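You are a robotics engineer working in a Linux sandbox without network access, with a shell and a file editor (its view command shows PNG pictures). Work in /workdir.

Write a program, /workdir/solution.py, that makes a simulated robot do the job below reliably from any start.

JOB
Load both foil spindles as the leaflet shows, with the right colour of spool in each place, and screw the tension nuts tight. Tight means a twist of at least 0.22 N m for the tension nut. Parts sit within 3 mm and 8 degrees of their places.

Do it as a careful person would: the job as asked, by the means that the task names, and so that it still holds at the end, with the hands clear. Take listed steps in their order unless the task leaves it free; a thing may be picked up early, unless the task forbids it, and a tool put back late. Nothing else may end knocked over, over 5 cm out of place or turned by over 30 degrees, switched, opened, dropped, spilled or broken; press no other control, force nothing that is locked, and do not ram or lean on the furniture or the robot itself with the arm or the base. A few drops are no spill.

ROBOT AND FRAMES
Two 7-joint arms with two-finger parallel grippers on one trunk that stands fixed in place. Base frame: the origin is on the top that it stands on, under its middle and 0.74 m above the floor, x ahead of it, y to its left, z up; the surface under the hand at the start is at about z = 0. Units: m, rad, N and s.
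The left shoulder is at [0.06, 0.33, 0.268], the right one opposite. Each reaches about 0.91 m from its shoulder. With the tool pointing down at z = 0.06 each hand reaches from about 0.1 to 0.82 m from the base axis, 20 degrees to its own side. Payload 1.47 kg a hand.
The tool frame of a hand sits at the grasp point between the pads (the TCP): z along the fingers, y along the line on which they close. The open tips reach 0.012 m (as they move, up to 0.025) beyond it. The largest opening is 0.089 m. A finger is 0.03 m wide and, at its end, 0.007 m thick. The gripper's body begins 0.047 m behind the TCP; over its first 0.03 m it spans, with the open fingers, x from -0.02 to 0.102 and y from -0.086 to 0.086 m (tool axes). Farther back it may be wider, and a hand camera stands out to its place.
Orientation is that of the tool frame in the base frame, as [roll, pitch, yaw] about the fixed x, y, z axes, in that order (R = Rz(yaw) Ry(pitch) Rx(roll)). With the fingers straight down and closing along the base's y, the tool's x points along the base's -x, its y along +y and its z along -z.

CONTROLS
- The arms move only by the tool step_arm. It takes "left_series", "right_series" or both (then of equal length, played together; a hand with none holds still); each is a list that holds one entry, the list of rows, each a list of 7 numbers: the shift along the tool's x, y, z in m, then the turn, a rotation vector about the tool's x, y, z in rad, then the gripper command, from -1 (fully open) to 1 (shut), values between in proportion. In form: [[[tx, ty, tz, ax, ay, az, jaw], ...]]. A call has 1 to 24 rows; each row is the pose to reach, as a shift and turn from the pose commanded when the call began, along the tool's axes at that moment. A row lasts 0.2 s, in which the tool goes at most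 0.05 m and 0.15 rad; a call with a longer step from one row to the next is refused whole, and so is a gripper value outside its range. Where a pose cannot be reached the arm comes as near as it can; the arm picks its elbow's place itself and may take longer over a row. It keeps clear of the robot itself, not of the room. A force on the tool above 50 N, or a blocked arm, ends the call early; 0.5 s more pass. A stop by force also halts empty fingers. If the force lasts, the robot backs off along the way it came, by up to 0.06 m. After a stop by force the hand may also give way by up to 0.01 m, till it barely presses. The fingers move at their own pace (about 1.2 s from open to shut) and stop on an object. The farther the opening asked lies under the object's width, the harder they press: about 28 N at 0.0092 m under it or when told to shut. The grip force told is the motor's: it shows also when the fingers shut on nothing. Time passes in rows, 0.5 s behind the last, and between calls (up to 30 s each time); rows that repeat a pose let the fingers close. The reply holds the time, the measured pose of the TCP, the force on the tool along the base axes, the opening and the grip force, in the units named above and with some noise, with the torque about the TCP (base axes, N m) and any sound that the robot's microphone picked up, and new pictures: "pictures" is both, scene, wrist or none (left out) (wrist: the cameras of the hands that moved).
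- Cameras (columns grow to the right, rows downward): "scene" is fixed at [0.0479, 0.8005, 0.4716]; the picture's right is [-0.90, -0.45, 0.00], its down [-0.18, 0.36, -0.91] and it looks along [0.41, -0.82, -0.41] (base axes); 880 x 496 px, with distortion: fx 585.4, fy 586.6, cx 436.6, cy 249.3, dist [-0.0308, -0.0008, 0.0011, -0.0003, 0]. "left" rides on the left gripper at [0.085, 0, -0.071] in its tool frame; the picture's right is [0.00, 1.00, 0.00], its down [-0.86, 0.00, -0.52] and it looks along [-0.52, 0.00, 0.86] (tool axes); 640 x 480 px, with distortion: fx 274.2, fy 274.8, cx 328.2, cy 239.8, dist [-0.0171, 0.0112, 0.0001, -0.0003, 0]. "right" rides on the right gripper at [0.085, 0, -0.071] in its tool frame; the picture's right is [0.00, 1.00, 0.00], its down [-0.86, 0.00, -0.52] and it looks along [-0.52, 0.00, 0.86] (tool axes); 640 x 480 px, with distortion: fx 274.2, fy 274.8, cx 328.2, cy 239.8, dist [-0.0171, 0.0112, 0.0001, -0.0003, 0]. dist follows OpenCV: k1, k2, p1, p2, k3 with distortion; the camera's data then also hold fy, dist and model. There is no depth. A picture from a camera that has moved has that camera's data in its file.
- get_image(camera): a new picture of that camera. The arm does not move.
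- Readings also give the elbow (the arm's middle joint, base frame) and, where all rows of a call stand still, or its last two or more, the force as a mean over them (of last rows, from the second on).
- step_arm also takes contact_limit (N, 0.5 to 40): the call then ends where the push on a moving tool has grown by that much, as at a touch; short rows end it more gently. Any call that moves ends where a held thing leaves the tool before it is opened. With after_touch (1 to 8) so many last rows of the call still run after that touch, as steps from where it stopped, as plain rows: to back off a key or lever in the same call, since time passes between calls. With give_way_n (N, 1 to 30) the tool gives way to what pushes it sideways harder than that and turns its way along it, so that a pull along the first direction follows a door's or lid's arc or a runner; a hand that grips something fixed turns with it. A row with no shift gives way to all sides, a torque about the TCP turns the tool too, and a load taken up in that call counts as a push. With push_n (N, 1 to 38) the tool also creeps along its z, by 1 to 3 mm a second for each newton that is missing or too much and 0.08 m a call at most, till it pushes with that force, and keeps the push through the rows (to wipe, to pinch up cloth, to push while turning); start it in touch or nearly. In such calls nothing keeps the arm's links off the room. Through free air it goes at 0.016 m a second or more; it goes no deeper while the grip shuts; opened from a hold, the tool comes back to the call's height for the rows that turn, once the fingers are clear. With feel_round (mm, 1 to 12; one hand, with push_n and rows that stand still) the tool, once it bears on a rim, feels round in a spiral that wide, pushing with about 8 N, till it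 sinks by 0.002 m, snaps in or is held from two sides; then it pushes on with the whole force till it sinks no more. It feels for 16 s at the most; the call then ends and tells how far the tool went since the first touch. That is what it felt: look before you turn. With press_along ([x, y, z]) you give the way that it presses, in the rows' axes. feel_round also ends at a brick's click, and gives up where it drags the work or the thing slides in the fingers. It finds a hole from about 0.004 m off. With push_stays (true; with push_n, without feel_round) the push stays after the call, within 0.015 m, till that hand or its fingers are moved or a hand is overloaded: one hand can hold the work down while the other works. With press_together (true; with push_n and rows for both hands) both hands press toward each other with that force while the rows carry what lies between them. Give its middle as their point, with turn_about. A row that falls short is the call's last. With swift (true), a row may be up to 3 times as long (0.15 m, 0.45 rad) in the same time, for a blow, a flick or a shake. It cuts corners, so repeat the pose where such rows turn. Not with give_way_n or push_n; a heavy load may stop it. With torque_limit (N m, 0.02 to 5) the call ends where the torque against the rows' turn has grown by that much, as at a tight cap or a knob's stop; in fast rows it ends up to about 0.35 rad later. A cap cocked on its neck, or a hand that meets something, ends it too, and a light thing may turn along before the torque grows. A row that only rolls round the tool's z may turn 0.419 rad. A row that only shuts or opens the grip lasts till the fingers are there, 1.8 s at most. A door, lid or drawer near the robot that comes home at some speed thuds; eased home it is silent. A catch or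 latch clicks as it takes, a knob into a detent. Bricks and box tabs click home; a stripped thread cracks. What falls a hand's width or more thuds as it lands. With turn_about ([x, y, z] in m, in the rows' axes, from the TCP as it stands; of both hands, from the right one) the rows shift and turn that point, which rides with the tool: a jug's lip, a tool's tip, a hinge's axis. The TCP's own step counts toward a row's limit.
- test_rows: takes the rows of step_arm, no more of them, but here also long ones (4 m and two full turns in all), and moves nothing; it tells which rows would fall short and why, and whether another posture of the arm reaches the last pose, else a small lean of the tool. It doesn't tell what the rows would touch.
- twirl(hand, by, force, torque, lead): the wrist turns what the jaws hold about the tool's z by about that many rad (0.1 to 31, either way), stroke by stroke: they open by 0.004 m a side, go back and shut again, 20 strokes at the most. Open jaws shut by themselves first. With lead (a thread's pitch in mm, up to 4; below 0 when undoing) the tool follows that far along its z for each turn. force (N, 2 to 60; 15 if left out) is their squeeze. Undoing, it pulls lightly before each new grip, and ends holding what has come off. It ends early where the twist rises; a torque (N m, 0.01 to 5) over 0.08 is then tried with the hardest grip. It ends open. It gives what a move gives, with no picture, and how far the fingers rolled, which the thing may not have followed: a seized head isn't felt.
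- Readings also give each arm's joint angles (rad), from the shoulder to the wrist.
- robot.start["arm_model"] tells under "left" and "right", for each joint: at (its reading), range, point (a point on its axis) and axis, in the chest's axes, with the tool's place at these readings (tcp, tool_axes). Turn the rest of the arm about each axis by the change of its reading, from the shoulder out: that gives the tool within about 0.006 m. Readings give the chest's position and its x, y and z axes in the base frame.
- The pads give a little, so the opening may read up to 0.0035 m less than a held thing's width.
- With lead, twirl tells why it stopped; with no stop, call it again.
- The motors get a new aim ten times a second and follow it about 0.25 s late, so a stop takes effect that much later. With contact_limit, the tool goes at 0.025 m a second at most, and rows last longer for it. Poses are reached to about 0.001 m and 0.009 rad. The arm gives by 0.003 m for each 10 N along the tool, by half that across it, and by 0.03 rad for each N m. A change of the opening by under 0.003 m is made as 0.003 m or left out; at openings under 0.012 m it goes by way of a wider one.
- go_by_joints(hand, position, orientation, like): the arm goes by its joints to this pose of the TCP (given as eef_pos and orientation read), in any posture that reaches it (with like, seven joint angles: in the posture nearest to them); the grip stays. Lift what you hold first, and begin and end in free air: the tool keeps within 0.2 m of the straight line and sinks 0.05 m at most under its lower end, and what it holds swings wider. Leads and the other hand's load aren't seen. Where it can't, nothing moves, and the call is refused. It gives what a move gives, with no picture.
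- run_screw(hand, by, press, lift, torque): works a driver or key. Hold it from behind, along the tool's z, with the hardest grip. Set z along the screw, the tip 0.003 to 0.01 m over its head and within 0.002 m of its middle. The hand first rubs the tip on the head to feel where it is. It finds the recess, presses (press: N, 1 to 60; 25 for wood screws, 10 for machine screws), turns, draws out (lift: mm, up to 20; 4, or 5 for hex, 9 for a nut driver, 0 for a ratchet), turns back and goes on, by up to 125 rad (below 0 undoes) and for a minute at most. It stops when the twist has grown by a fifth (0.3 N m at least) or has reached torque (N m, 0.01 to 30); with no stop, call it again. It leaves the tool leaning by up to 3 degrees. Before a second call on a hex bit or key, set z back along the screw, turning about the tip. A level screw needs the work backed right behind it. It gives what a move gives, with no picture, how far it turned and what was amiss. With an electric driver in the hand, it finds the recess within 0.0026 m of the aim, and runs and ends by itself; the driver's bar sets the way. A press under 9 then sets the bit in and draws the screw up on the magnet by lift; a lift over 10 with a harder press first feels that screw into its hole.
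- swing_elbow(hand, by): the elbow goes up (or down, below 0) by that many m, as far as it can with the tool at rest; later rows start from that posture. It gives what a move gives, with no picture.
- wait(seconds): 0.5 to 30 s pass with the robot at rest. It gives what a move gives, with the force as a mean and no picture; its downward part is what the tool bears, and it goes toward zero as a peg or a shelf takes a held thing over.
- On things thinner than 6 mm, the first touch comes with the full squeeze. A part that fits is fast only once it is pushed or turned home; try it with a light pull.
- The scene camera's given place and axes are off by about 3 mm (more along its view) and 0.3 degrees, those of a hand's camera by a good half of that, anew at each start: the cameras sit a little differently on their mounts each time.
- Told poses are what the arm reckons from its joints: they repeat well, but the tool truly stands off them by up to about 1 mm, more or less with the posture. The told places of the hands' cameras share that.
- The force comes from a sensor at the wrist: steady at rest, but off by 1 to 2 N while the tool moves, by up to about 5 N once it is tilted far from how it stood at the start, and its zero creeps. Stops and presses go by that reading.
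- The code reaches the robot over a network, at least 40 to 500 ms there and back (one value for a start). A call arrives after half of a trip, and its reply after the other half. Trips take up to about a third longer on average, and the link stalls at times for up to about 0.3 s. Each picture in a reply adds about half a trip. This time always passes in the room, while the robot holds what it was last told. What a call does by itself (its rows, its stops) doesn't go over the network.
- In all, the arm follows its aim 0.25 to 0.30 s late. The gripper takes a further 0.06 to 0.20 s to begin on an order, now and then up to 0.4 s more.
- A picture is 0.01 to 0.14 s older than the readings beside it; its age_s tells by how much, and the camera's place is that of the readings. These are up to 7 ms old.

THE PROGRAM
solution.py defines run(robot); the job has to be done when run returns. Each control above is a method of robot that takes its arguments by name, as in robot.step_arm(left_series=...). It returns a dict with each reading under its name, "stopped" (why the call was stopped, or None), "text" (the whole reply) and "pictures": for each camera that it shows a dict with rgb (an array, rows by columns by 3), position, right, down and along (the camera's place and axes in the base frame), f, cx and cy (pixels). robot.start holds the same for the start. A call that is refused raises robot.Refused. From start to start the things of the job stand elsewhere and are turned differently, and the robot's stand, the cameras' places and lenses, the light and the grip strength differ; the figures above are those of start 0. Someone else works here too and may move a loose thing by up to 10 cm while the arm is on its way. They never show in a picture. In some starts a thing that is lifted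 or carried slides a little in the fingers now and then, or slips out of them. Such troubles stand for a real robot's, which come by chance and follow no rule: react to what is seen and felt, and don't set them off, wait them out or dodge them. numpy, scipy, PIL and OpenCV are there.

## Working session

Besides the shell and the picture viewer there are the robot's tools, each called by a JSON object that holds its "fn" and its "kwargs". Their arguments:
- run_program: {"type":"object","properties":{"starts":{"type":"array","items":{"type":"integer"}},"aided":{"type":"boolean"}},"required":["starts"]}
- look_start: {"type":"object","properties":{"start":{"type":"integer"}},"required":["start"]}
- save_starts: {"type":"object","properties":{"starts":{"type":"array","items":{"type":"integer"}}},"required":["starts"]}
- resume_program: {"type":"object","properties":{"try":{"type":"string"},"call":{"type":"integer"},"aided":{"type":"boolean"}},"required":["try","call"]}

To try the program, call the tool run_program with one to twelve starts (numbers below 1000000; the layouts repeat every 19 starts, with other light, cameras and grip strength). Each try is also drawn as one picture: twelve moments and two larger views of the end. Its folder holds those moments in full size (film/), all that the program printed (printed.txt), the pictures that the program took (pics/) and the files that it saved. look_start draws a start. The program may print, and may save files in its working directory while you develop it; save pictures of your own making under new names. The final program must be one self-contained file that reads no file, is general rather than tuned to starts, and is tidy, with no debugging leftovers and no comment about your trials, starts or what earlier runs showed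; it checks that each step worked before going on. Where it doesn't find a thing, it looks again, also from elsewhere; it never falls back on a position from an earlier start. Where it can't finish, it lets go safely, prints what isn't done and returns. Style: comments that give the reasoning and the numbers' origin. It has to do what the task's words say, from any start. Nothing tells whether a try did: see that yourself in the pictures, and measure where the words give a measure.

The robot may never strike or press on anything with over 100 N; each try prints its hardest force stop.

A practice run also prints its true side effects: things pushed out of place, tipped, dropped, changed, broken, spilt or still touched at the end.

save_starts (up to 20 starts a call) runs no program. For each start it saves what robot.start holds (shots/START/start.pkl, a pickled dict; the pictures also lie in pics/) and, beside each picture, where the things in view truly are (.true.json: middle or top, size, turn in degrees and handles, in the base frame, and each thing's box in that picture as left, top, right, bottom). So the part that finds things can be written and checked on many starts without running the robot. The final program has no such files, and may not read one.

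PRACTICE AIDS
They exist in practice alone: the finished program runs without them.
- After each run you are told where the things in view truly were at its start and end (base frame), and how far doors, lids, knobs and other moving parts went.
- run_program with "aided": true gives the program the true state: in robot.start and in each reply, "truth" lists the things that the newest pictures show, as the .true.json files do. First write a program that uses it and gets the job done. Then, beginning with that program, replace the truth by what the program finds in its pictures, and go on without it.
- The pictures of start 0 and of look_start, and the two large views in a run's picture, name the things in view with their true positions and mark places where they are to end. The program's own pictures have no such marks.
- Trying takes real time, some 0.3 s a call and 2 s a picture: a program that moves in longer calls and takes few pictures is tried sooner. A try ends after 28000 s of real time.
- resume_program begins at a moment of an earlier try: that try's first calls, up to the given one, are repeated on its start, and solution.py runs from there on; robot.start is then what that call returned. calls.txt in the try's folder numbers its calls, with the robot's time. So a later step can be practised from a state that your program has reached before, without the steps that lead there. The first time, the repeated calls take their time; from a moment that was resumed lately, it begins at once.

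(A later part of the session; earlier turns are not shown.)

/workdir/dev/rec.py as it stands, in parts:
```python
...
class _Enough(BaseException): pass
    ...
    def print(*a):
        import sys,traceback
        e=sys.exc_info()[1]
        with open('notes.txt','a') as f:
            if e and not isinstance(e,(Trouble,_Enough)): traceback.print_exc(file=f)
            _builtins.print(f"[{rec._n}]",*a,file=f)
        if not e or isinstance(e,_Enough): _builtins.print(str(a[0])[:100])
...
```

{"fn": "run_program", "kwargs": {"starts": [513263,115301,653785,648776,135368,508960,612794,853426,314227,601460,20262,845548]}}

```text
start 513263: the program ran to its end; ended at 756 s after 387 calls; force stops 0; side effects: none; picture: runs/040_start513263/film.png
truly, at the start (base frame, m): spindle stand middle [0.453, -0.035, 0.085], turned -90.0 degrees; brake disc middle [0.339, 0.178, 0.005], turned -135.0 degrees; end cone middle [0.194, 0.069, 0.011], turned -134.0 degrees; wide foil spool middle [0.446, -0.218, 0.025], turned -38.0 degrees; double cone middle [0.582, 0.015, 0.017], turned 165.0 degrees; narrow foil spool middle [0.451, 0.3, 0.015], turned -84.0 degrees; end cone middle [0.143, 0.231, 0.011], turned -84.0 degrees; tension spring middle [0.415, 0.226, 0.01], turned -166.0 degrees; brake disc middle [0.321, -0.059, 0.005], turned 157.0 degrees; narrow foil spool middle [0.595, -0.295, 0.015], turned 173.0 degrees; double cone middle [0.566, -0.166, 0.017], turned -146.0 degrees; wide foil spool middle [0.481, 0.168, 0.025], turned -47.0 degrees; end cone middle [0.276, -0.266, 0.011], turned -125.0 degrees; tension spring middle [0.589, -0.075, 0.01], turned 34.0 degrees; tension nut middle [0.228, 0.351, 0.008], turned -93.0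 degrees; tension nut middle [0.397, -0.488, 0.008], turned -91.0 degrees
truly, at the end (base frame, m): spindle stand middle [0.453, -0.035, 0.085], turned -90.0 degrees; brake disc middle [0.452, -0.097, 0.021], turned 165.0 degrees; end cone middle [0.453, 0.027, 0.037], turned -89.0 degrees; wide foil spool middle [0.453, 0.027, 0.061], turned -23.0 degrees; double cone middle [0.453, 0.027, 0.091], turned -165.0 degrees; narrow foil spool middle [0.453, 0.027, 0.111], turned -114.0 degrees; end cone middle [0.453, 0.027, 0.125], turned -39.0 degrees; tension spring middle [0.453, -0.097, 0.146], turned -166.0 degrees; brake disc middle [0.453, 0.027, 0.021], turned -176.0 degrees; end cone middle [0.453, -0.096, 0.037], turned -74.0 degrees; narrow foil spool middle [0.453, -0.097, 0.051], turned -128.0 degrees; double cone middle [0.453, -0.097, 0.071], turned -101.0 degrees; wide foil spool middle [0.452, -0.097, 0.101], turned -78.0 degrees; end cone middle [0.453, -0.097, 0.125], turned -126.0 degrees; tension spring middle [0.453, 0.027, 0.146], turned 80.0 degrees; tension nut middle [0.453, 0.027, 0.164], turned -137.0 degrees
putting the brake disc on the left spindle: the brake disc is not to be seen in its place
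Both spindles are loaded and tight.

start 115301: the program ran to its end; ended at 853 s after 414 calls; force stops 0; side effects: none; picture: runs/040_start115301/film.png
truly, at the start (base frame, m): 
truly, at the end (base frame, m): spindle stand middle [0.469, 0.0, 0.085], turned -28.0 degrees; brake disc middle [0.414, 0.029, 0.021], turned 162.0 degrees; end cone middle [0.414, 0.03, 0.037], turned 1.0 degrees; wide foil spool middle [0.415, 0.03, 0.061], turned -12.0 degrees; double cone middle [0.414, 0.03, 0.091], turned 83.0 degrees; narrow foil spool middle [0.414, 0.03, 0.111], turned -80.0 degrees; end cone middle [0.524, -0.029, 0.125], turned -124.0 degrees; tension spring middle [0.524, -0.029, 0.146], turned -127.0 degrees; brake disc middle [0.524, -0.03, 0.021], turned 106.0 degrees; end cone middle [0.524, -0.029, 0.037], turned -94.0 degrees; narrow foil spool middle [0.524, -0.029, 0.051], turned -84.0 degrees; double cone middle [0.523, -0.029, 0.071], turned -108.0 degrees; wide foil spool middle [0.523, -0.029, 0.101], turned 174.0 degrees; end cone middle [0.414, 0.03, 0.125], turned 9.0 degrees; tension spring middle [0.414, 0.029, 0.146], turned 109.0 degrees; tension nut middle [0.524, -0.029, 0.164], turned -55.0 degrees
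putting the brake disc on the left spindle: the brake disc is not to be seen in its place
putting the brake disc on the right spindle: the brake disc is no longer between the fingers
putting the brake disc on the right spindle: the brake disc is not as it was seen before
putting the end cone on the right spindle: the end cone is not in the fingers
Both spindles are loaded and tight.

start 653785: the program ran to its end; ended at 857 s after 378 calls; force stops 0; side effects: none; picture: runs/040_start653785/film.png
truly, at the start (base frame, m): 
truly, at the end (base frame, m): spindle stand middle [0.456, 0.03, 0.085], turned 177.0 degrees; brake disc middle [0.395, 0.033, 0.021], turned 75.0 degrees; end cone middle [0.395, 0.033, 0.037], turned 59.0 degrees; wide foil spool middle [0.519, 0.027, 0.061], turned -151.0 degrees; double cone middle [0.518, 0.027, 0.091], turned 15.0 degrees; narrow foil spool middle [0.518, 0.027, 0.111], turned -51.0 degrees; end cone middle [0.394, 0.033, 0.125], turned -91.0 degrees; tension spring middle [0.518, 0.027, 0.146], turned 74.0 degrees; brake disc middle [0.518, 0.027, 0.021], turned 57.0 degrees; end cone middle [0.519, 0.027, 0.037], turned 89.0 degrees; narrow foil spool middle [0.394, 0.033, 0.051], turned 104.0 degrees; double cone middle [0.394, 0.033, 0.071], turned -60.0 degrees; wide foil spool middle [0.394, 0.033, 0.101], turned -17.0 degrees; end cone middle [0.518, 0.027, 0.125], turned -78.0 degrees; tension spring middle [0.395, 0.033, 0.146], turned 74.0 degrees; tension nut middle [0.518, 0.027, 0.164], turned -53.0 degrees
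putting the tension nut on the right spindle: the tension nut is no longer between the fingers
putting the tension nut on the right spindle: the tension nut is not as it was seen before
Both spindles are loaded and tight.

start 648776: the program ran to its end; ended at 820 s after 382 calls; force stops 0; side effects: none; picture: runs/040_start648776/film.png
truly, at the start (base frame, m): spindle stand middle [0.444, -0.035, 0.085], turned -86.0 degrees; brake disc middle [0.361, 0.343, 0.005], turned -30.0 degrees; end cone middle [0.159, 0.043, 0.011], turned -55.0 degrees; wide foil spool middle [0.553, -0.209, 0.025], turned 108.0 degrees; double cone middle [0.291, 0.084, 0.017], turned -24.0 degrees; narrow foil spool middle [0.311, 0.211, 0.015], turned -163.0 degrees; end cone middle [0.217, 0.179, 0.011], turned -72.0 degrees; tension spring middle [0.416, 0.173, 0.01], turned 36.0 degrees; brake disc middle [0.325, 0.015, 0.005], turned -164.0 degrees; end cone middle [0.358, -0.284, 0.011], turned -9.0 degrees; narrow foil spool middle [0.429, -0.238, 0.015], turned -19.0 degrees; double cone middle [0.497, -0.325, 0.017], turned -152.0 degrees; wide foil spool middle [0.576, 0.052, 0.025], turned 17.0 degrees; end cone middle [0.241, -0.261, 0.011], turned -93.0 degrees; tension spring middle [0.203, -0.338, 0.01], turned -94.0 degrees; tension nut middle [0.257, 0.368, 0.008], turned 121.0 degrees
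truly, at the end (base frame, m): spindle stand middle [0.443, -0.035, 0.085], turned -86.0 degrees; brake disc middle [0.439, 0.027, 0.021], turned -90.0 degrees; end cone middle [0.448, -0.097, 0.037], turned -84.0 degrees; wide foil spool middle [0.44, 0.027, 0.061], turned 153.0 degrees; double cone middle [0.448, -0.097, 0.071], turned -24.0 degrees; narrow foil spool middle [0.439, 0.027, 0.111], turned -148.0 degrees; end cone middle [0.448, -0.097, 0.125], turned -88.0 degrees; tension spring middle [0.448, -0.097, 0.146], turned 50.0 degrees; brake disc middle [0.447, -0.097, 0.021], turned 123.0 degrees; end cone middle [0.439, 0.027, 0.037], turned 38.0 degrees; narrow foil spool middle [0.448, -0.097, 0.051], turned -4.0 degrees; double cone middle [0.439, 0.027, 0.091], turned -152.0 degrees; wide foil spool middle [0.448, -0.097, 0.101], turned 31.0 degrees; end cone middle [0.439, 0.027, 0.125], turned -107.0 degrees; tension spring middle [0.439, 0.027, 0.146], turned -124.0 degrees; tension nut middle [0.447, -0.097, 0.164], turned -58.0 degrees
putting the brake disc on the left spindle: the brake disc is not to be seen in its place
Both spindles are loaded and tight.

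start 135368: the program ran to its end; ended at 953 s after 439 calls; force stops 0; side effects: none; picture: runs/040_start135368/film.png
truly, at the start (base frame, m): 
truly, at the end (base frame, m): spindle stand middle [0.484, 0.05, 0.085], turned -161.0 degrees; brake disc middle [0.542, 0.071, 0.021], turned 33.0 degrees; end cone middle [0.542, 0.071, 0.037], turned 93.0 degrees; wide foil spool middle [0.542, 0.071, 0.061], turned 66.0 degrees; double cone middle [0.542, 0.07, 0.091], turned 116.0 degrees; narrow foil spool middle [0.542, 0.07, 0.111], turned -177.0 degrees; end cone middle [0.425, 0.03, 0.037], turned 58.0 degrees; tension spring middle [0.542, 0.07, 0.146], turned 28.0 degrees; brake disc middle [0.426, 0.029, 0.021], turned 126.0 degrees; end cone middle [0.425, 0.029, 0.125], turned 10.0 degrees; narrow foil spool middle [0.425, 0.029, 0.051], turned -45.0 degrees; double cone middle [0.425, 0.029, 0.071], turned 84.0 degrees; wide foil spool middle [0.425, 0.028, 0.101], turned 61.0 degrees; end cone middle [0.542, 0.071, 0.125], turned -19.0 degrees; tension spring middle [0.426, 0.029, 0.146], turned -159.0 degrees; tension nut middle [0.542, 0.07, 0.164], turned -90.0 degrees
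putting the end cone on the right spindle: the end cone is not in the fingers
putting the end cone on the right spindle: the end cone needs another grip
Both spindles are loaded and tight.

start 508960: the program ran to its end; ended at 963 s after 448 calls; force stops 0; side effects: none; picture: runs/040_start508960/film.png
truly, at the start (base frame, m): spindle stand middle [0.526, -0.144, 0.085], turned 71.0 degrees; brake disc middle [0.39, 0.317, 0.005], turned 65.0 degrees; end cone middle [0.367, -0.237, 0.011], turned -72.0 degrees; wide foil spool middle [0.276, -0.245, 0.025], turned 38.0 degrees; double cone middle [0.226, 0.158, 0.017], turned -74.0 degrees; narrow foil spool middle [0.362, 0.18, 0.015], turned -149.0 degrees; end cone middle [0.134, 0.233, 0.011], turned -115.0 degrees; tension spring middle [0.227, -0.028, 0.01], turned -49.0 degrees; brake disc middle [0.236, -0.318, 0.005], turned -1.0 degrees; end cone middle [0.348, -0.366, 0.011], turned -96.0 degrees; narrow foil spool middle [0.395, -0.463, 0.015], turned 80.0 degrees; wide foil spool middle [0.342, 0.082, 0.025], turned 104.0 degrees; tension nut middle [0.209, 0.036, 0.008], turned 94.0 degrees; tension nut middle [0.236, -0.492, 0.008], turned 5.0 degrees; spindle leaflet middle [0.554, 0.252, 0.133], turned -86.0 degrees
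truly, at the end (base frame, m): spindle stand middle [0.526, -0.143, 0.085], turned 71.0 degrees; brake disc middle [0.505, -0.202, 0.021], turned -32.0 degrees; end cone middle [0.547, -0.085, 0.037], turned -28.0 degrees; wide foil spool middle [0.505, -0.202, 0.061], turned 97.0 degrees; double cone middle [0.505, -0.202, 0.091], turned -150.0 degrees; narrow foil spool middle [0.505, -0.203, 0.111], turned -89.0 degrees; end cone middle [0.506, -0.203, 0.125], turned 140.0 degrees; tension spring middle [0.506, -0.202, 0.146], turned 10.0 degrees; brake disc middle [0.547, -0.085, 0.021], turned -122.0 degrees; end cone middle [0.505, -0.201, 0.037], turned -79.0 degrees; narrow foil spool middle [0.546, -0.085, 0.051], turned 154.0 degrees; double cone middle [0.547, -0.085, 0.071], turned 125.0 degrees; wide foil spool middle [0.546, -0.086, 0.101], turned 59.0 degrees; end cone middle [0.546, -0.085, 0.125], turned 25.0 degrees; tension spring middle [0.547, -0.085, 0.146], turned -133.0 degrees; tension nut middle [0.546, -0.085, 0.164], turned 141.0 degrees
putting the end cone on the right spindle: the way down for the end cone is not free
Both spindles are loaded and tight.

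start 612794: the program ran to its end; ended at 891 s after 399 calls; force stops 0; side effects: none; picture: runs/040_start612794/film.png
truly, at the start (base frame, m): spindle stand middle [0.518, -0.146, 0.085], turned 92.0 degrees; brake disc middle [0.325, -0.075, 0.005], turned -123.0 degrees; end cone middle [0.263, 0.057, 0.011], turned -61.0 degrees; wide foil spool middle [0.351, -0.26, 0.025], turned -73.0 degrees; double cone middle [0.31, 0.274, 0.017], turned 25.0 degrees; narrow foil spool middle [0.407, 0.161, 0.015], turned -72.0 degrees; end cone middle [0.223, 0.134, 0.011], turned -95.0 degrees; tension spring middle [0.422, -0.056, 0.01], turned 107.0 degrees; brake disc middle [0.26, -0.39, 0.005], turned -18.0 degrees; end cone middle [0.391, -0.546, 0.011], turned -59.0 degrees; narrow foil spool middle [0.415, -0.431, 0.015], turned 77.0 degrees; double cone middle [0.51, -0.336, 0.017], turned 73.0 degrees; wide foil spool middle [0.394, 0.057, 0.025], turned 44.0 degrees; end cone middle [0.264, -0.455, 0.011], turned -89.0 degrees; tension spring middle [0.249, -0.139, 0.01], turned 0.0 degrees; tension nut middle [0.338, 0.194, 0.008], turned -93.0 degrees
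truly, at the end (base frame, m): spindle stand middle [0.517, -0.146, 0.085], turned 92.0 degrees; brake disc middle [0.516, -0.084, 0.021], turned -66.0 degrees; end cone middle [0.515, -0.084, 0.037], turned -75.0 degrees; wide foil spool middle [0.52, -0.209, 0.061], turned -28.0 degrees; double cone middle [0.52, -0.208, 0.091], turned -50.0 degrees; narrow foil spool middle [0.52, -0.209, 0.111], turned -117.0 degrees; end cone middle [0.52, -0.208, 0.125], turned -34.0 degrees; tension spring middle [0.516, -0.084, 0.146], turned 137.0 degrees; brake disc middle [0.52, -0.208, 0.021], turned -12.0 degrees; end cone middle [0.52, -0.209, 0.037], turned 32.0 degrees; narrow foil spool middle [0.515, -0.084, 0.051], turned 136.0 degrees; double cone middle [0.515, -0.084, 0.071], turned 28.0 degrees; wide foil spool middle [0.515, -0.084, 0.101], turned 73.0 degrees; end cone middle [0.515, -0.084, 0.125], turned -1.0 degrees; tension spring middle [0.519, -0.208, 0.146], turned -15.0 degrees; tension nut middle [0.52, -0.208, 0.164], turned 148.0 degrees
Both spindles are loaded and tight.

start 853426: the program ran to its end; ended at 829 s after 388 calls; force stops 0; side effects: none; picture: runs/040_start853426/film.png
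truly, at the start (base frame, m): spindle stand middle [0.167, -0.144, 0.085], turned 8.0 degrees; brake disc middle [0.426, -0.142, 0.005], turned -164.0 degrees; end cone middle [0.144, -0.028, 0.011], turned -146.0 degrees; wide foil spool middle [0.507, -0.286, 0.025], turned -103.0 degrees; double cone middle [0.122, 0.094, 0.017], turned -81.0 degrees; narrow foil spool middle [0.304, 0.197, 0.015], turned 174.0 degrees; end cone middle [0.212, 0.214, 0.011], turned -114.0 degrees; tension spring middle [0.478, -0.077, 0.01], turned 52.0 degrees; brake disc middle [0.335, -0.495, 0.005], turned 18.0 degrees; end cone middle [0.276, -0.323, 0.011], turned -10.0 degrees; narrow foil spool middle [0.376, -0.39, 0.015], turned -41.0 degrees; double cone middle [0.414, -0.271, 0.017], turned 119.0 degrees; wide foil spool middle [0.328, 0.102, 0.025], turned -176.0 degrees; end cone middle [0.106, -0.431, 0.011], turned -125.0 degrees; tension spring middle [0.518, -0.154, 0.01], turned 169.0 degrees; tension nut middle [0.285, 0.299, 0.008], turned 40.0 degrees
truly, at the end (base frame, m): spindle stand middle [0.167, -0.144, 0.085], turned 8.0 degrees; wide foil spool middle [0.105, -0.151, 0.061], turned -118.0 degrees; double cone middle [0.106, -0.151, 0.091], turned -67.0 degrees; narrow foil spool middle [0.106, -0.152, 0.111], turned 159.0 degrees; end cone middle [0.106, -0.152, 0.125], turned -70.0 degrees; tension spring middle [0.106, -0.152, 0.146], turned 141.0 degrees; brake disc middle [0.229, -0.136, 0.021], turned 80.0 degrees; end cone middle [0.229, -0.135, 0.037], turned 23.0 degrees; narrow foil spool middle [0.229, -0.136, 0.051], turned -11.0 degrees; double cone middle [0.228, -0.135, 0.071], turned 149.0 degrees; wide foil spool middle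 [0.229, -0.135, 0.101], turned 154.0 degrees; end cone middle [0.228, -0.135, 0.125], turned -140.0 degrees; tension spring middle [0.229, -0.135, 0.146], turned -132.0 degrees; tension nut middle [0.228, -0.135, 0.164], turned -108.0 degrees; tension nut middle [0.106, -0.152, 0.164], turned -18.0 degrees
Both spindles are loaded and tight.

start 314227: the program ran to its end; ended at 795 s after 386 calls; force stops 0; side effects: none; picture: runs/040_start314227/film.png
truly, at the start (base frame, m): spindle stand middle [0.44, 0.099, 0.085], turned 166.0 degrees; brake disc middle [0.243, 0.242, 0.005], turned 143.0 degrees; end cone middle [0.227, 0.13, 0.011], turned -117.0 degrees; wide foil spool middle [0.459, -0.095, 0.025], turned 178.0 degrees; double cone middle [0.182, 0.381, 0.017], turned 78.0 degrees; narrow foil spool middle [0.36, 0.327, 0.015], turned -107.0 degrees; end cone middle [0.234, 0.463, 0.011], turned -119.0 degrees; tension spring middle [0.392, 0.451, 0.01], turned 169.0 degrees; end cone middle [0.211, 0.056, 0.011], turned -176.0 degrees; narrow foil spool middle [0.565, -0.119, 0.015], turned 89.0 degrees; double cone middle [0.134, -0.042, 0.017], turned 67.0 degrees; wide foil spool middle [0.349, 0.238, 0.025], turned 146.0 degrees; end cone middle [0.128, -0.125, 0.011], turned -101.0 degrees; tension spring middle [0.412, -0.038, 0.01], turned -8.0 degrees; tension nut middle [0.304, 0.462, 0.008], turned -156.0 degrees; tension nut middle [0.335, -0.099, 0.008], turned 135.0 degrees
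truly, at the end (base frame, m): spindle stand middle [0.44, 0.099, 0.085], turned 166.0 degrees; brake disc middle [0.379, 0.114, 0.021], turned 153.0 degrees; end cone middle [0.499, 0.085, 0.037], turned -133.0 degrees; wide foil spool middle [0.5, 0.085, 0.061], turned 163.0 degrees; double cone middle [0.379, 0.114, 0.071], turned 3.0 degrees; narrow foil spool middle [0.5, 0.084, 0.111], turned -152.0 degrees; end cone middle [0.379, 0.114, 0.125], turned -179.0 degrees; tension spring middle [0.38, 0.114, 0.146], turned 110.0 degrees; brake disc middle [0.499, 0.085, 0.021], turned -163.0 degrees; end cone middle [0.38, 0.114, 0.037], turned 138.0 degrees; narrow foil spool middle [0.379, 0.114, 0.051], turned 88.0 degrees; double cone middle [0.5, 0.084, 0.091], turned 6.0 degrees; wide foil spool middle [0.38, 0.114, 0.101], turned 161.0 degrees; end cone middle [0.5, 0.084, 0.125], turned -177.0 degrees; tension spring middle [0.5, 0.085, 0.146], turned -37.0 degrees; tension nut middle [0.379, 0.114, 0.164], turned 145.0 degrees
putting the brake disc on the left spindle: the brake disc is not to be seen in its place
Both spindles are loaded and tight.

start 601460: the program ran to its end; ended at 781 s after 371 calls; force stops 0; side effects: none; picture: runs/040_start601460/film.png
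truly, at the start (base frame, m): 
truly, at the end (base frame, m): spindle stand middle [0.329, -0.175, 0.085], turned 164.0 degrees; brake disc middle [0.388, -0.192, 0.021], turned 19.0 degrees; end cone middle [0.269, -0.158, 0.037], turned 58.0 degrees; wide foil spool middle [0.388, -0.192, 0.061], turned -154.0 degrees; double cone middle [0.388, -0.192, 0.091], turned 107.0 degrees; narrow foil spool middle [0.388, -0.192, 0.111], turned -122.0 degrees; end cone middle [0.388, -0.192, 0.125], turned -79.0 degrees; tension spring middle [0.269, -0.158, 0.146], turned 87.0 degrees; brake disc middle [0.268, -0.158, 0.021], turned 75.0 degrees; end cone middle [0.388, -0.192, 0.037], turned 174.0 degrees; narrow foil spool middle [0.269, -0.158, 0.051], turned 103.0 degrees; double cone middle [0.269, -0.158, 0.071], turned -120.0 degrees; wide foil spool middle [0.269, -0.158, 0.101], turned 157.0 degrees; end cone middle [0.269, -0.158, 0.125], turned -58.0 degrees; tension spring middle [0.388, -0.192, 0.146], turned -158.0 degrees; tension nut middle [0.388, -0.192, 0.164], turned -144.0 degrees
Both spindles are loaded and tight.

start 20262: the program ran to its end; ended at 845 s after 363 calls; force stops 0; side effects: none; picture: runs/040_start20262/film.png
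truly, at the start (base frame, m): 
truly, at the end (base frame, m): spindle stand middle [0.49, -0.163, 0.085], turned 147.0 degrees; brake disc middle [0.439, -0.13, 0.021], turned -103.0 degrees; end cone middle [0.543, -0.197, 0.037], turned -57.0 degrees; wide foil spool middle [0.543, -0.196, 0.061], turned 24.0 degrees; double cone middle [0.438, -0.13, 0.071], turned 114.0 degrees; narrow foil spool middle [0.543, -0.197, 0.111], turned 152.0 degrees; end cone middle [0.438, -0.13, 0.125], turned -74.0 degrees; tension spring middle [0.438, -0.129, 0.146], turned 177.0 degrees; brake disc middle [0.542, -0.197, 0.021], turned -94.0 degrees; end cone middle [0.438, -0.13, 0.037], turned -26.0 degrees; narrow foil spool middle [0.438, -0.13, 0.051], turned 151.0 degrees; double cone middle [0.543, -0.197, 0.091], turned 45.0 degrees; wide foil spool middle [0.438, -0.13, 0.101], turned 127.0 degrees; end cone middle [0.543, -0.197, 0.125], turned -73.0 degrees; tension spring middle [0.543, -0.197, 0.146], turned 30.0 degrees; tension nut middle [0.542, -0.197, 0.164], turned -16.0 degrees
Both spindles are loaded and tight.

start 845548: the program ran to its end; ended at 989 s after 470 calls; force stops 0; side effects: none; picture: runs/040_start845548/film.png
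truly, at the start (base frame, m): spindle stand middle [0.231, -0.129, 0.085], turned -138.0 degrees; brake disc middle [0.137, -0.078, 0.005], turned -1.0 degrees; end cone middle [0.17, 0.036, 0.011], turned 161.0 degrees; wide foil spool middle [0.25, -0.403, 0.025], turned -38.0 degrees; double cone middle [0.218, 0.163, 0.017], turned -76.0 degrees; narrow foil spool middle [0.393, 0.137, 0.015], turned -121.0 degrees; end cone middle [0.353, 0.206, 0.011], turned -160.0 degrees; tension spring middle [0.101, 0.134, 0.01], turned 129.0 degrees; end cone middle [0.062, 0.084, 0.011], turned 139.0 degrees; narrow foil spool middle [0.037, -0.196, 0.015], turned 81.0 degrees; double cone middle [-0.135, -0.344, 0.017], turned -56.0 degrees; wide foil spool middle [0.323, 0.081, 0.025], turned 67.0 degrees; tension nut middle [0.489, 0.232, 0.008], turned 21.0 degrees; tension nut middle [-0.082, -0.288, 0.008], turned -149.0 degrees; spindle leaflet middle [0.61, 0.011, 0.133], turned -134.0 degrees
truly, at the end (base frame, m): spindle stand middle [0.231, -0.129, 0.085], turned -138.0 degrees; brake disc middle [0.186, -0.171, 0.021], turned -44.0 degrees; end cone middle [0.277, -0.087, 0.037], turned 178.0 degrees; wide foil spool middle [0.278, -0.087, 0.061], turned -53.0 degrees; double cone middle [0.278, -0.087, 0.091], turned -76.0 degrees; narrow foil spool middle [0.278, -0.088, 0.111], turned -76.0 degrees; end cone middle [0.278, -0.088, 0.125], turned -102.0 degrees; tension spring middle [0.278, -0.087, 0.146], turned 100.0 degrees; brake disc middle [0.278, -0.087, 0.021], turned 111.0 degrees; end cone middle [0.186, -0.171, 0.037], turned 106.0 degrees; narrow foil spool middle [0.186, -0.171, 0.051], turned 35.0 degrees; double cone middle [0.186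, -0.171, 0.071], turned -10.0 degrees; wide foil spool middle [0.186, -0.171, 0.101], turned 67.0 degrees; end cone middle [0.186, -0.171, 0.125], turned -31.0 degrees; tension spring middle [0.186, -0.171, 0.146], turned 145.0 degrees; tension nut middle [0.277, -0.087, 0.164], turned -24.0 degrees
putting the brake disc on the left spindle: the brake disc is not to be seen in its place
putting the double cone on the right spindle: the double cone is no longer between the fingers
putting the double cone on the right spindle: the double cone is not as it was seen before
Both spindles are loaded and tight.
```

```bash
cd /workdir; cat dev/ends.py; python3 dev/ends.py 040; cp dev/a.png dev/ends_040.png; python3 -c "
from PIL import Image; print(Image.open('dev/a.png').size)"; ls runs/040_start513263/film
```

```text
"""Contact sheet of the stand in the last film frame of each run."""
import glob,sys,cv2,json,re,numpy as np
runs=sorted(glob.glob('/workdir/runs/%s_start*'%sys.argv[1])); ims=[]
for r in runs:
    im=cv2.imread(sorted(glob.glob(r+'/film/*.png'))[-1]); im=cv2.resize(im,(660,372),interpolation=cv2.INTER_AREA)
    cv2.putText(im,r.split('start')[-1],(5,22),0,0.8,(0,0,255),2); ims.append(im)
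while len(ims)%3: ims.append(0*ims[0])
cv2.imwrite('/workdir/dev/a.png',np.vstack([np.hstack(ims[i:i+3]) for i in range(0,len(ims),3)]))
(1980, 1488)
00_0s.png
01_38s.png
02_65s.png
03_104s.png
04_134s.png
05_191s.png
06_239s.png
07_328s.png
08_408s.png
09_566s.png
10_668s.png
11_756s.png
```

View /workdir/dev/a.png

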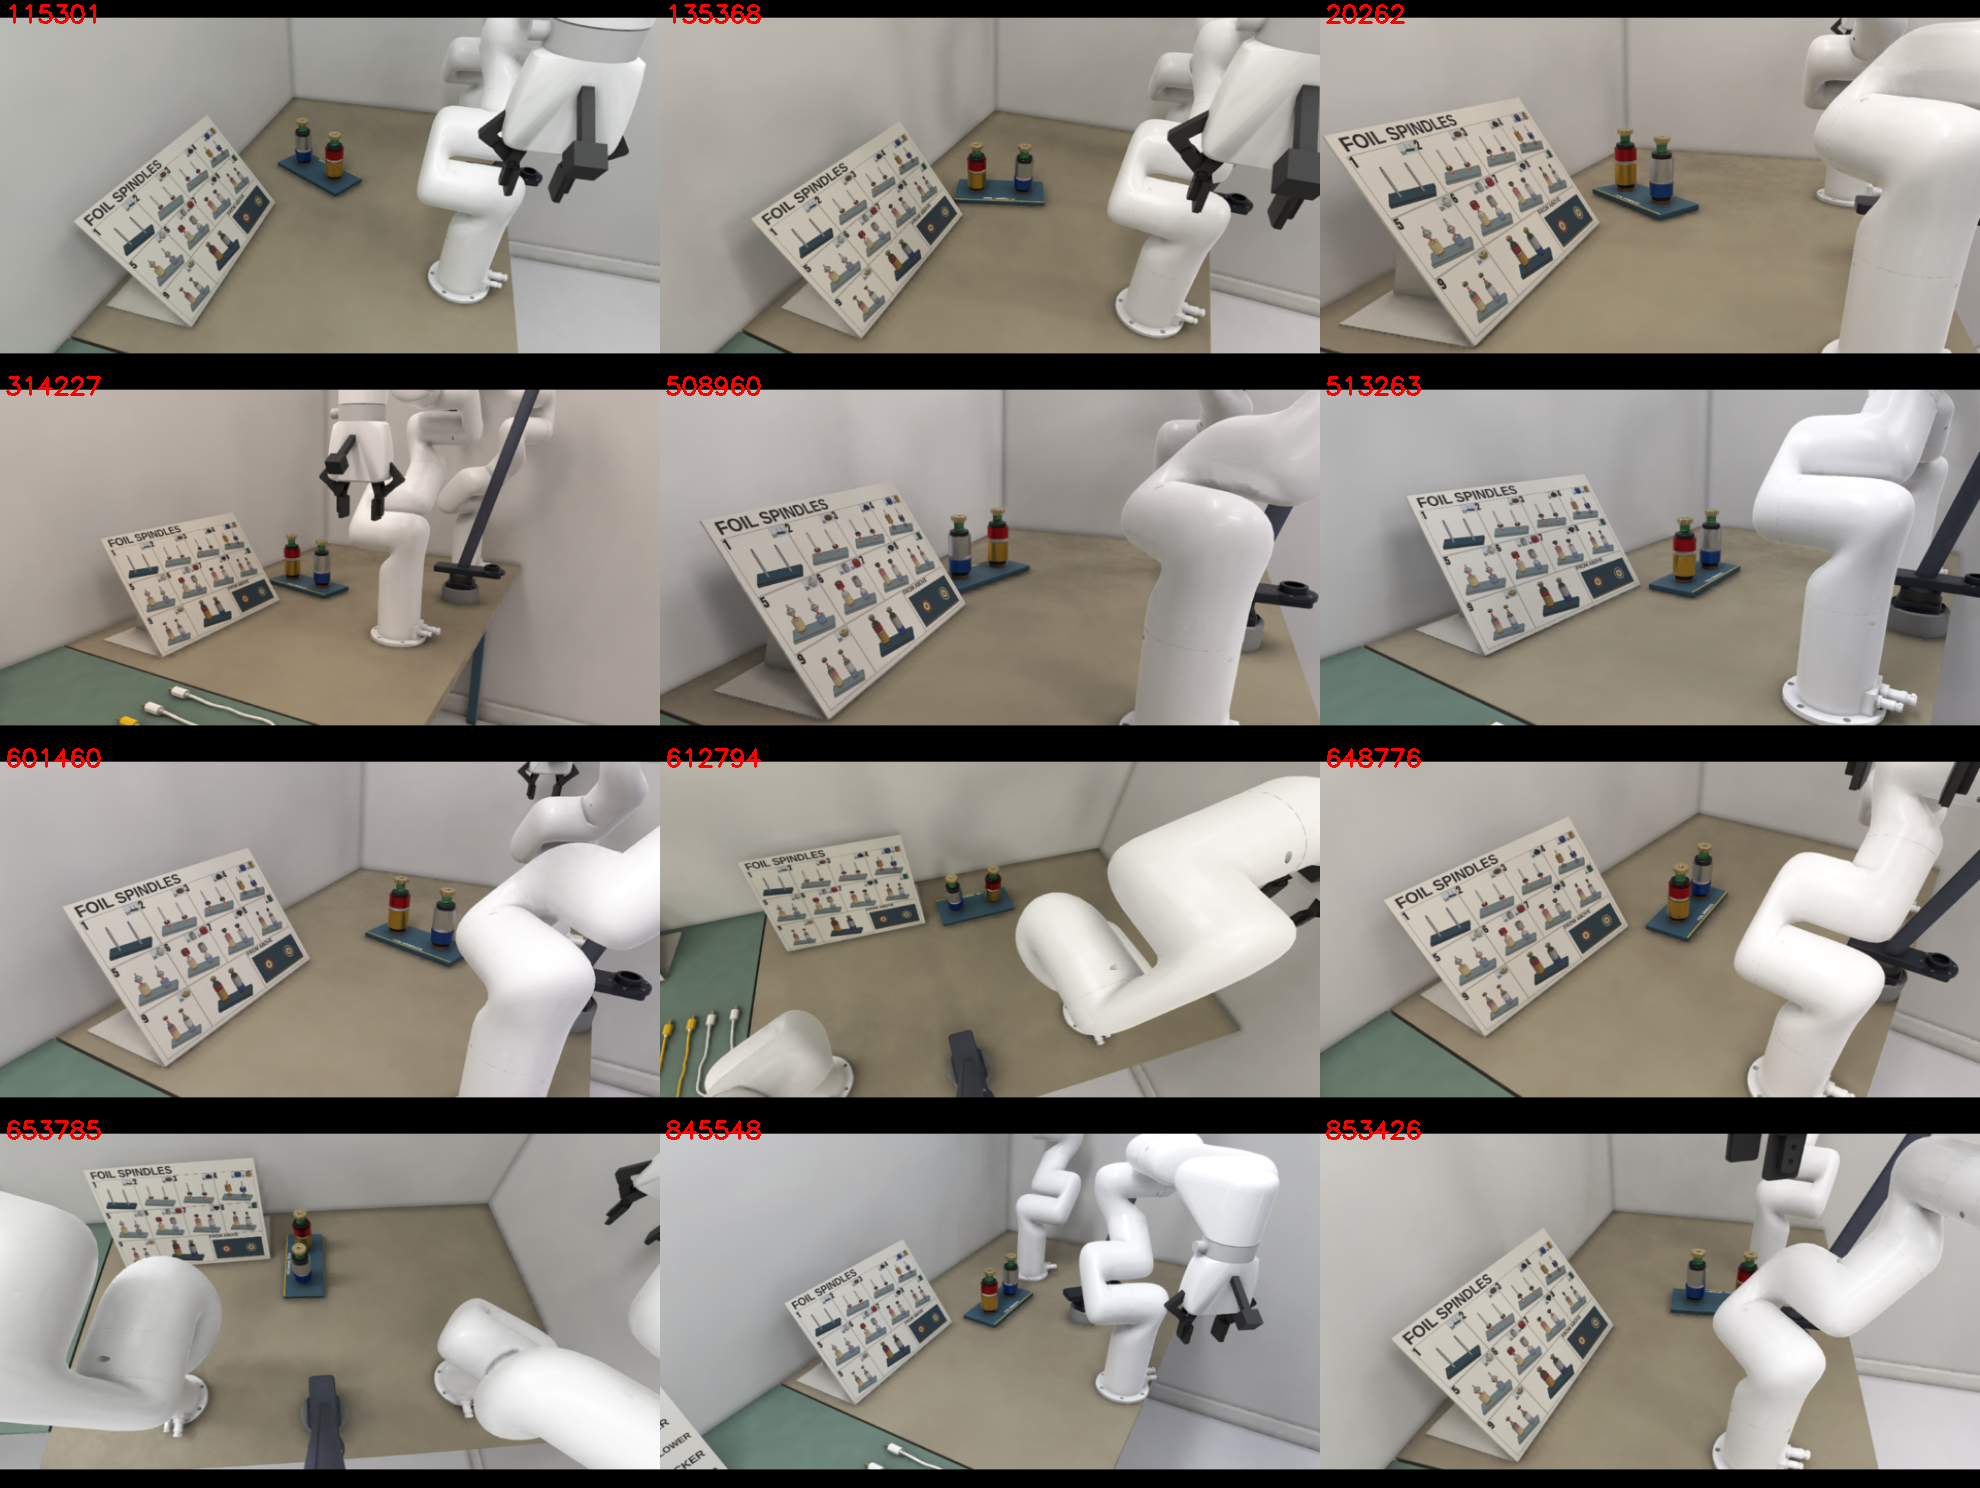

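```bash
cd /workdir && cmp solution.py dev/solution_v040.py && echo same; for n in 177899 822206 320933 90827 23127 82838 678470 929475 334341 253874 221883 752525 68261 310596 434549 353584; do echo -n "$n:$((n%19)):$(ls runs | grep -c "start$n$") "; done; echo; python3 - <<'E'
import random,os
random.seed(41); used={int(r.split('start')[-1]) for r in os.listdir('/workdir/runs') if 'start' in r}
out=[]
for l in (0,1,4,11,13,17,18):
    n=random.randrange(1000,52000)*19+l; assert n not in used; out.append(n)
print(out)
E
```

```text
same
177899:2:0 822206:0:0 320933:4:0 90827:7:0 23127:4:0 82838:17:0 678470:18:0 929475:14:0 334341:17:0 253874:15:0 221883:1:0 752525:11:0 68261:13:0 310596:3:0 434549:0:0 353584:13:0 
[493430, 432669, 306284, 225750, 499181, 738642, 878350]
```

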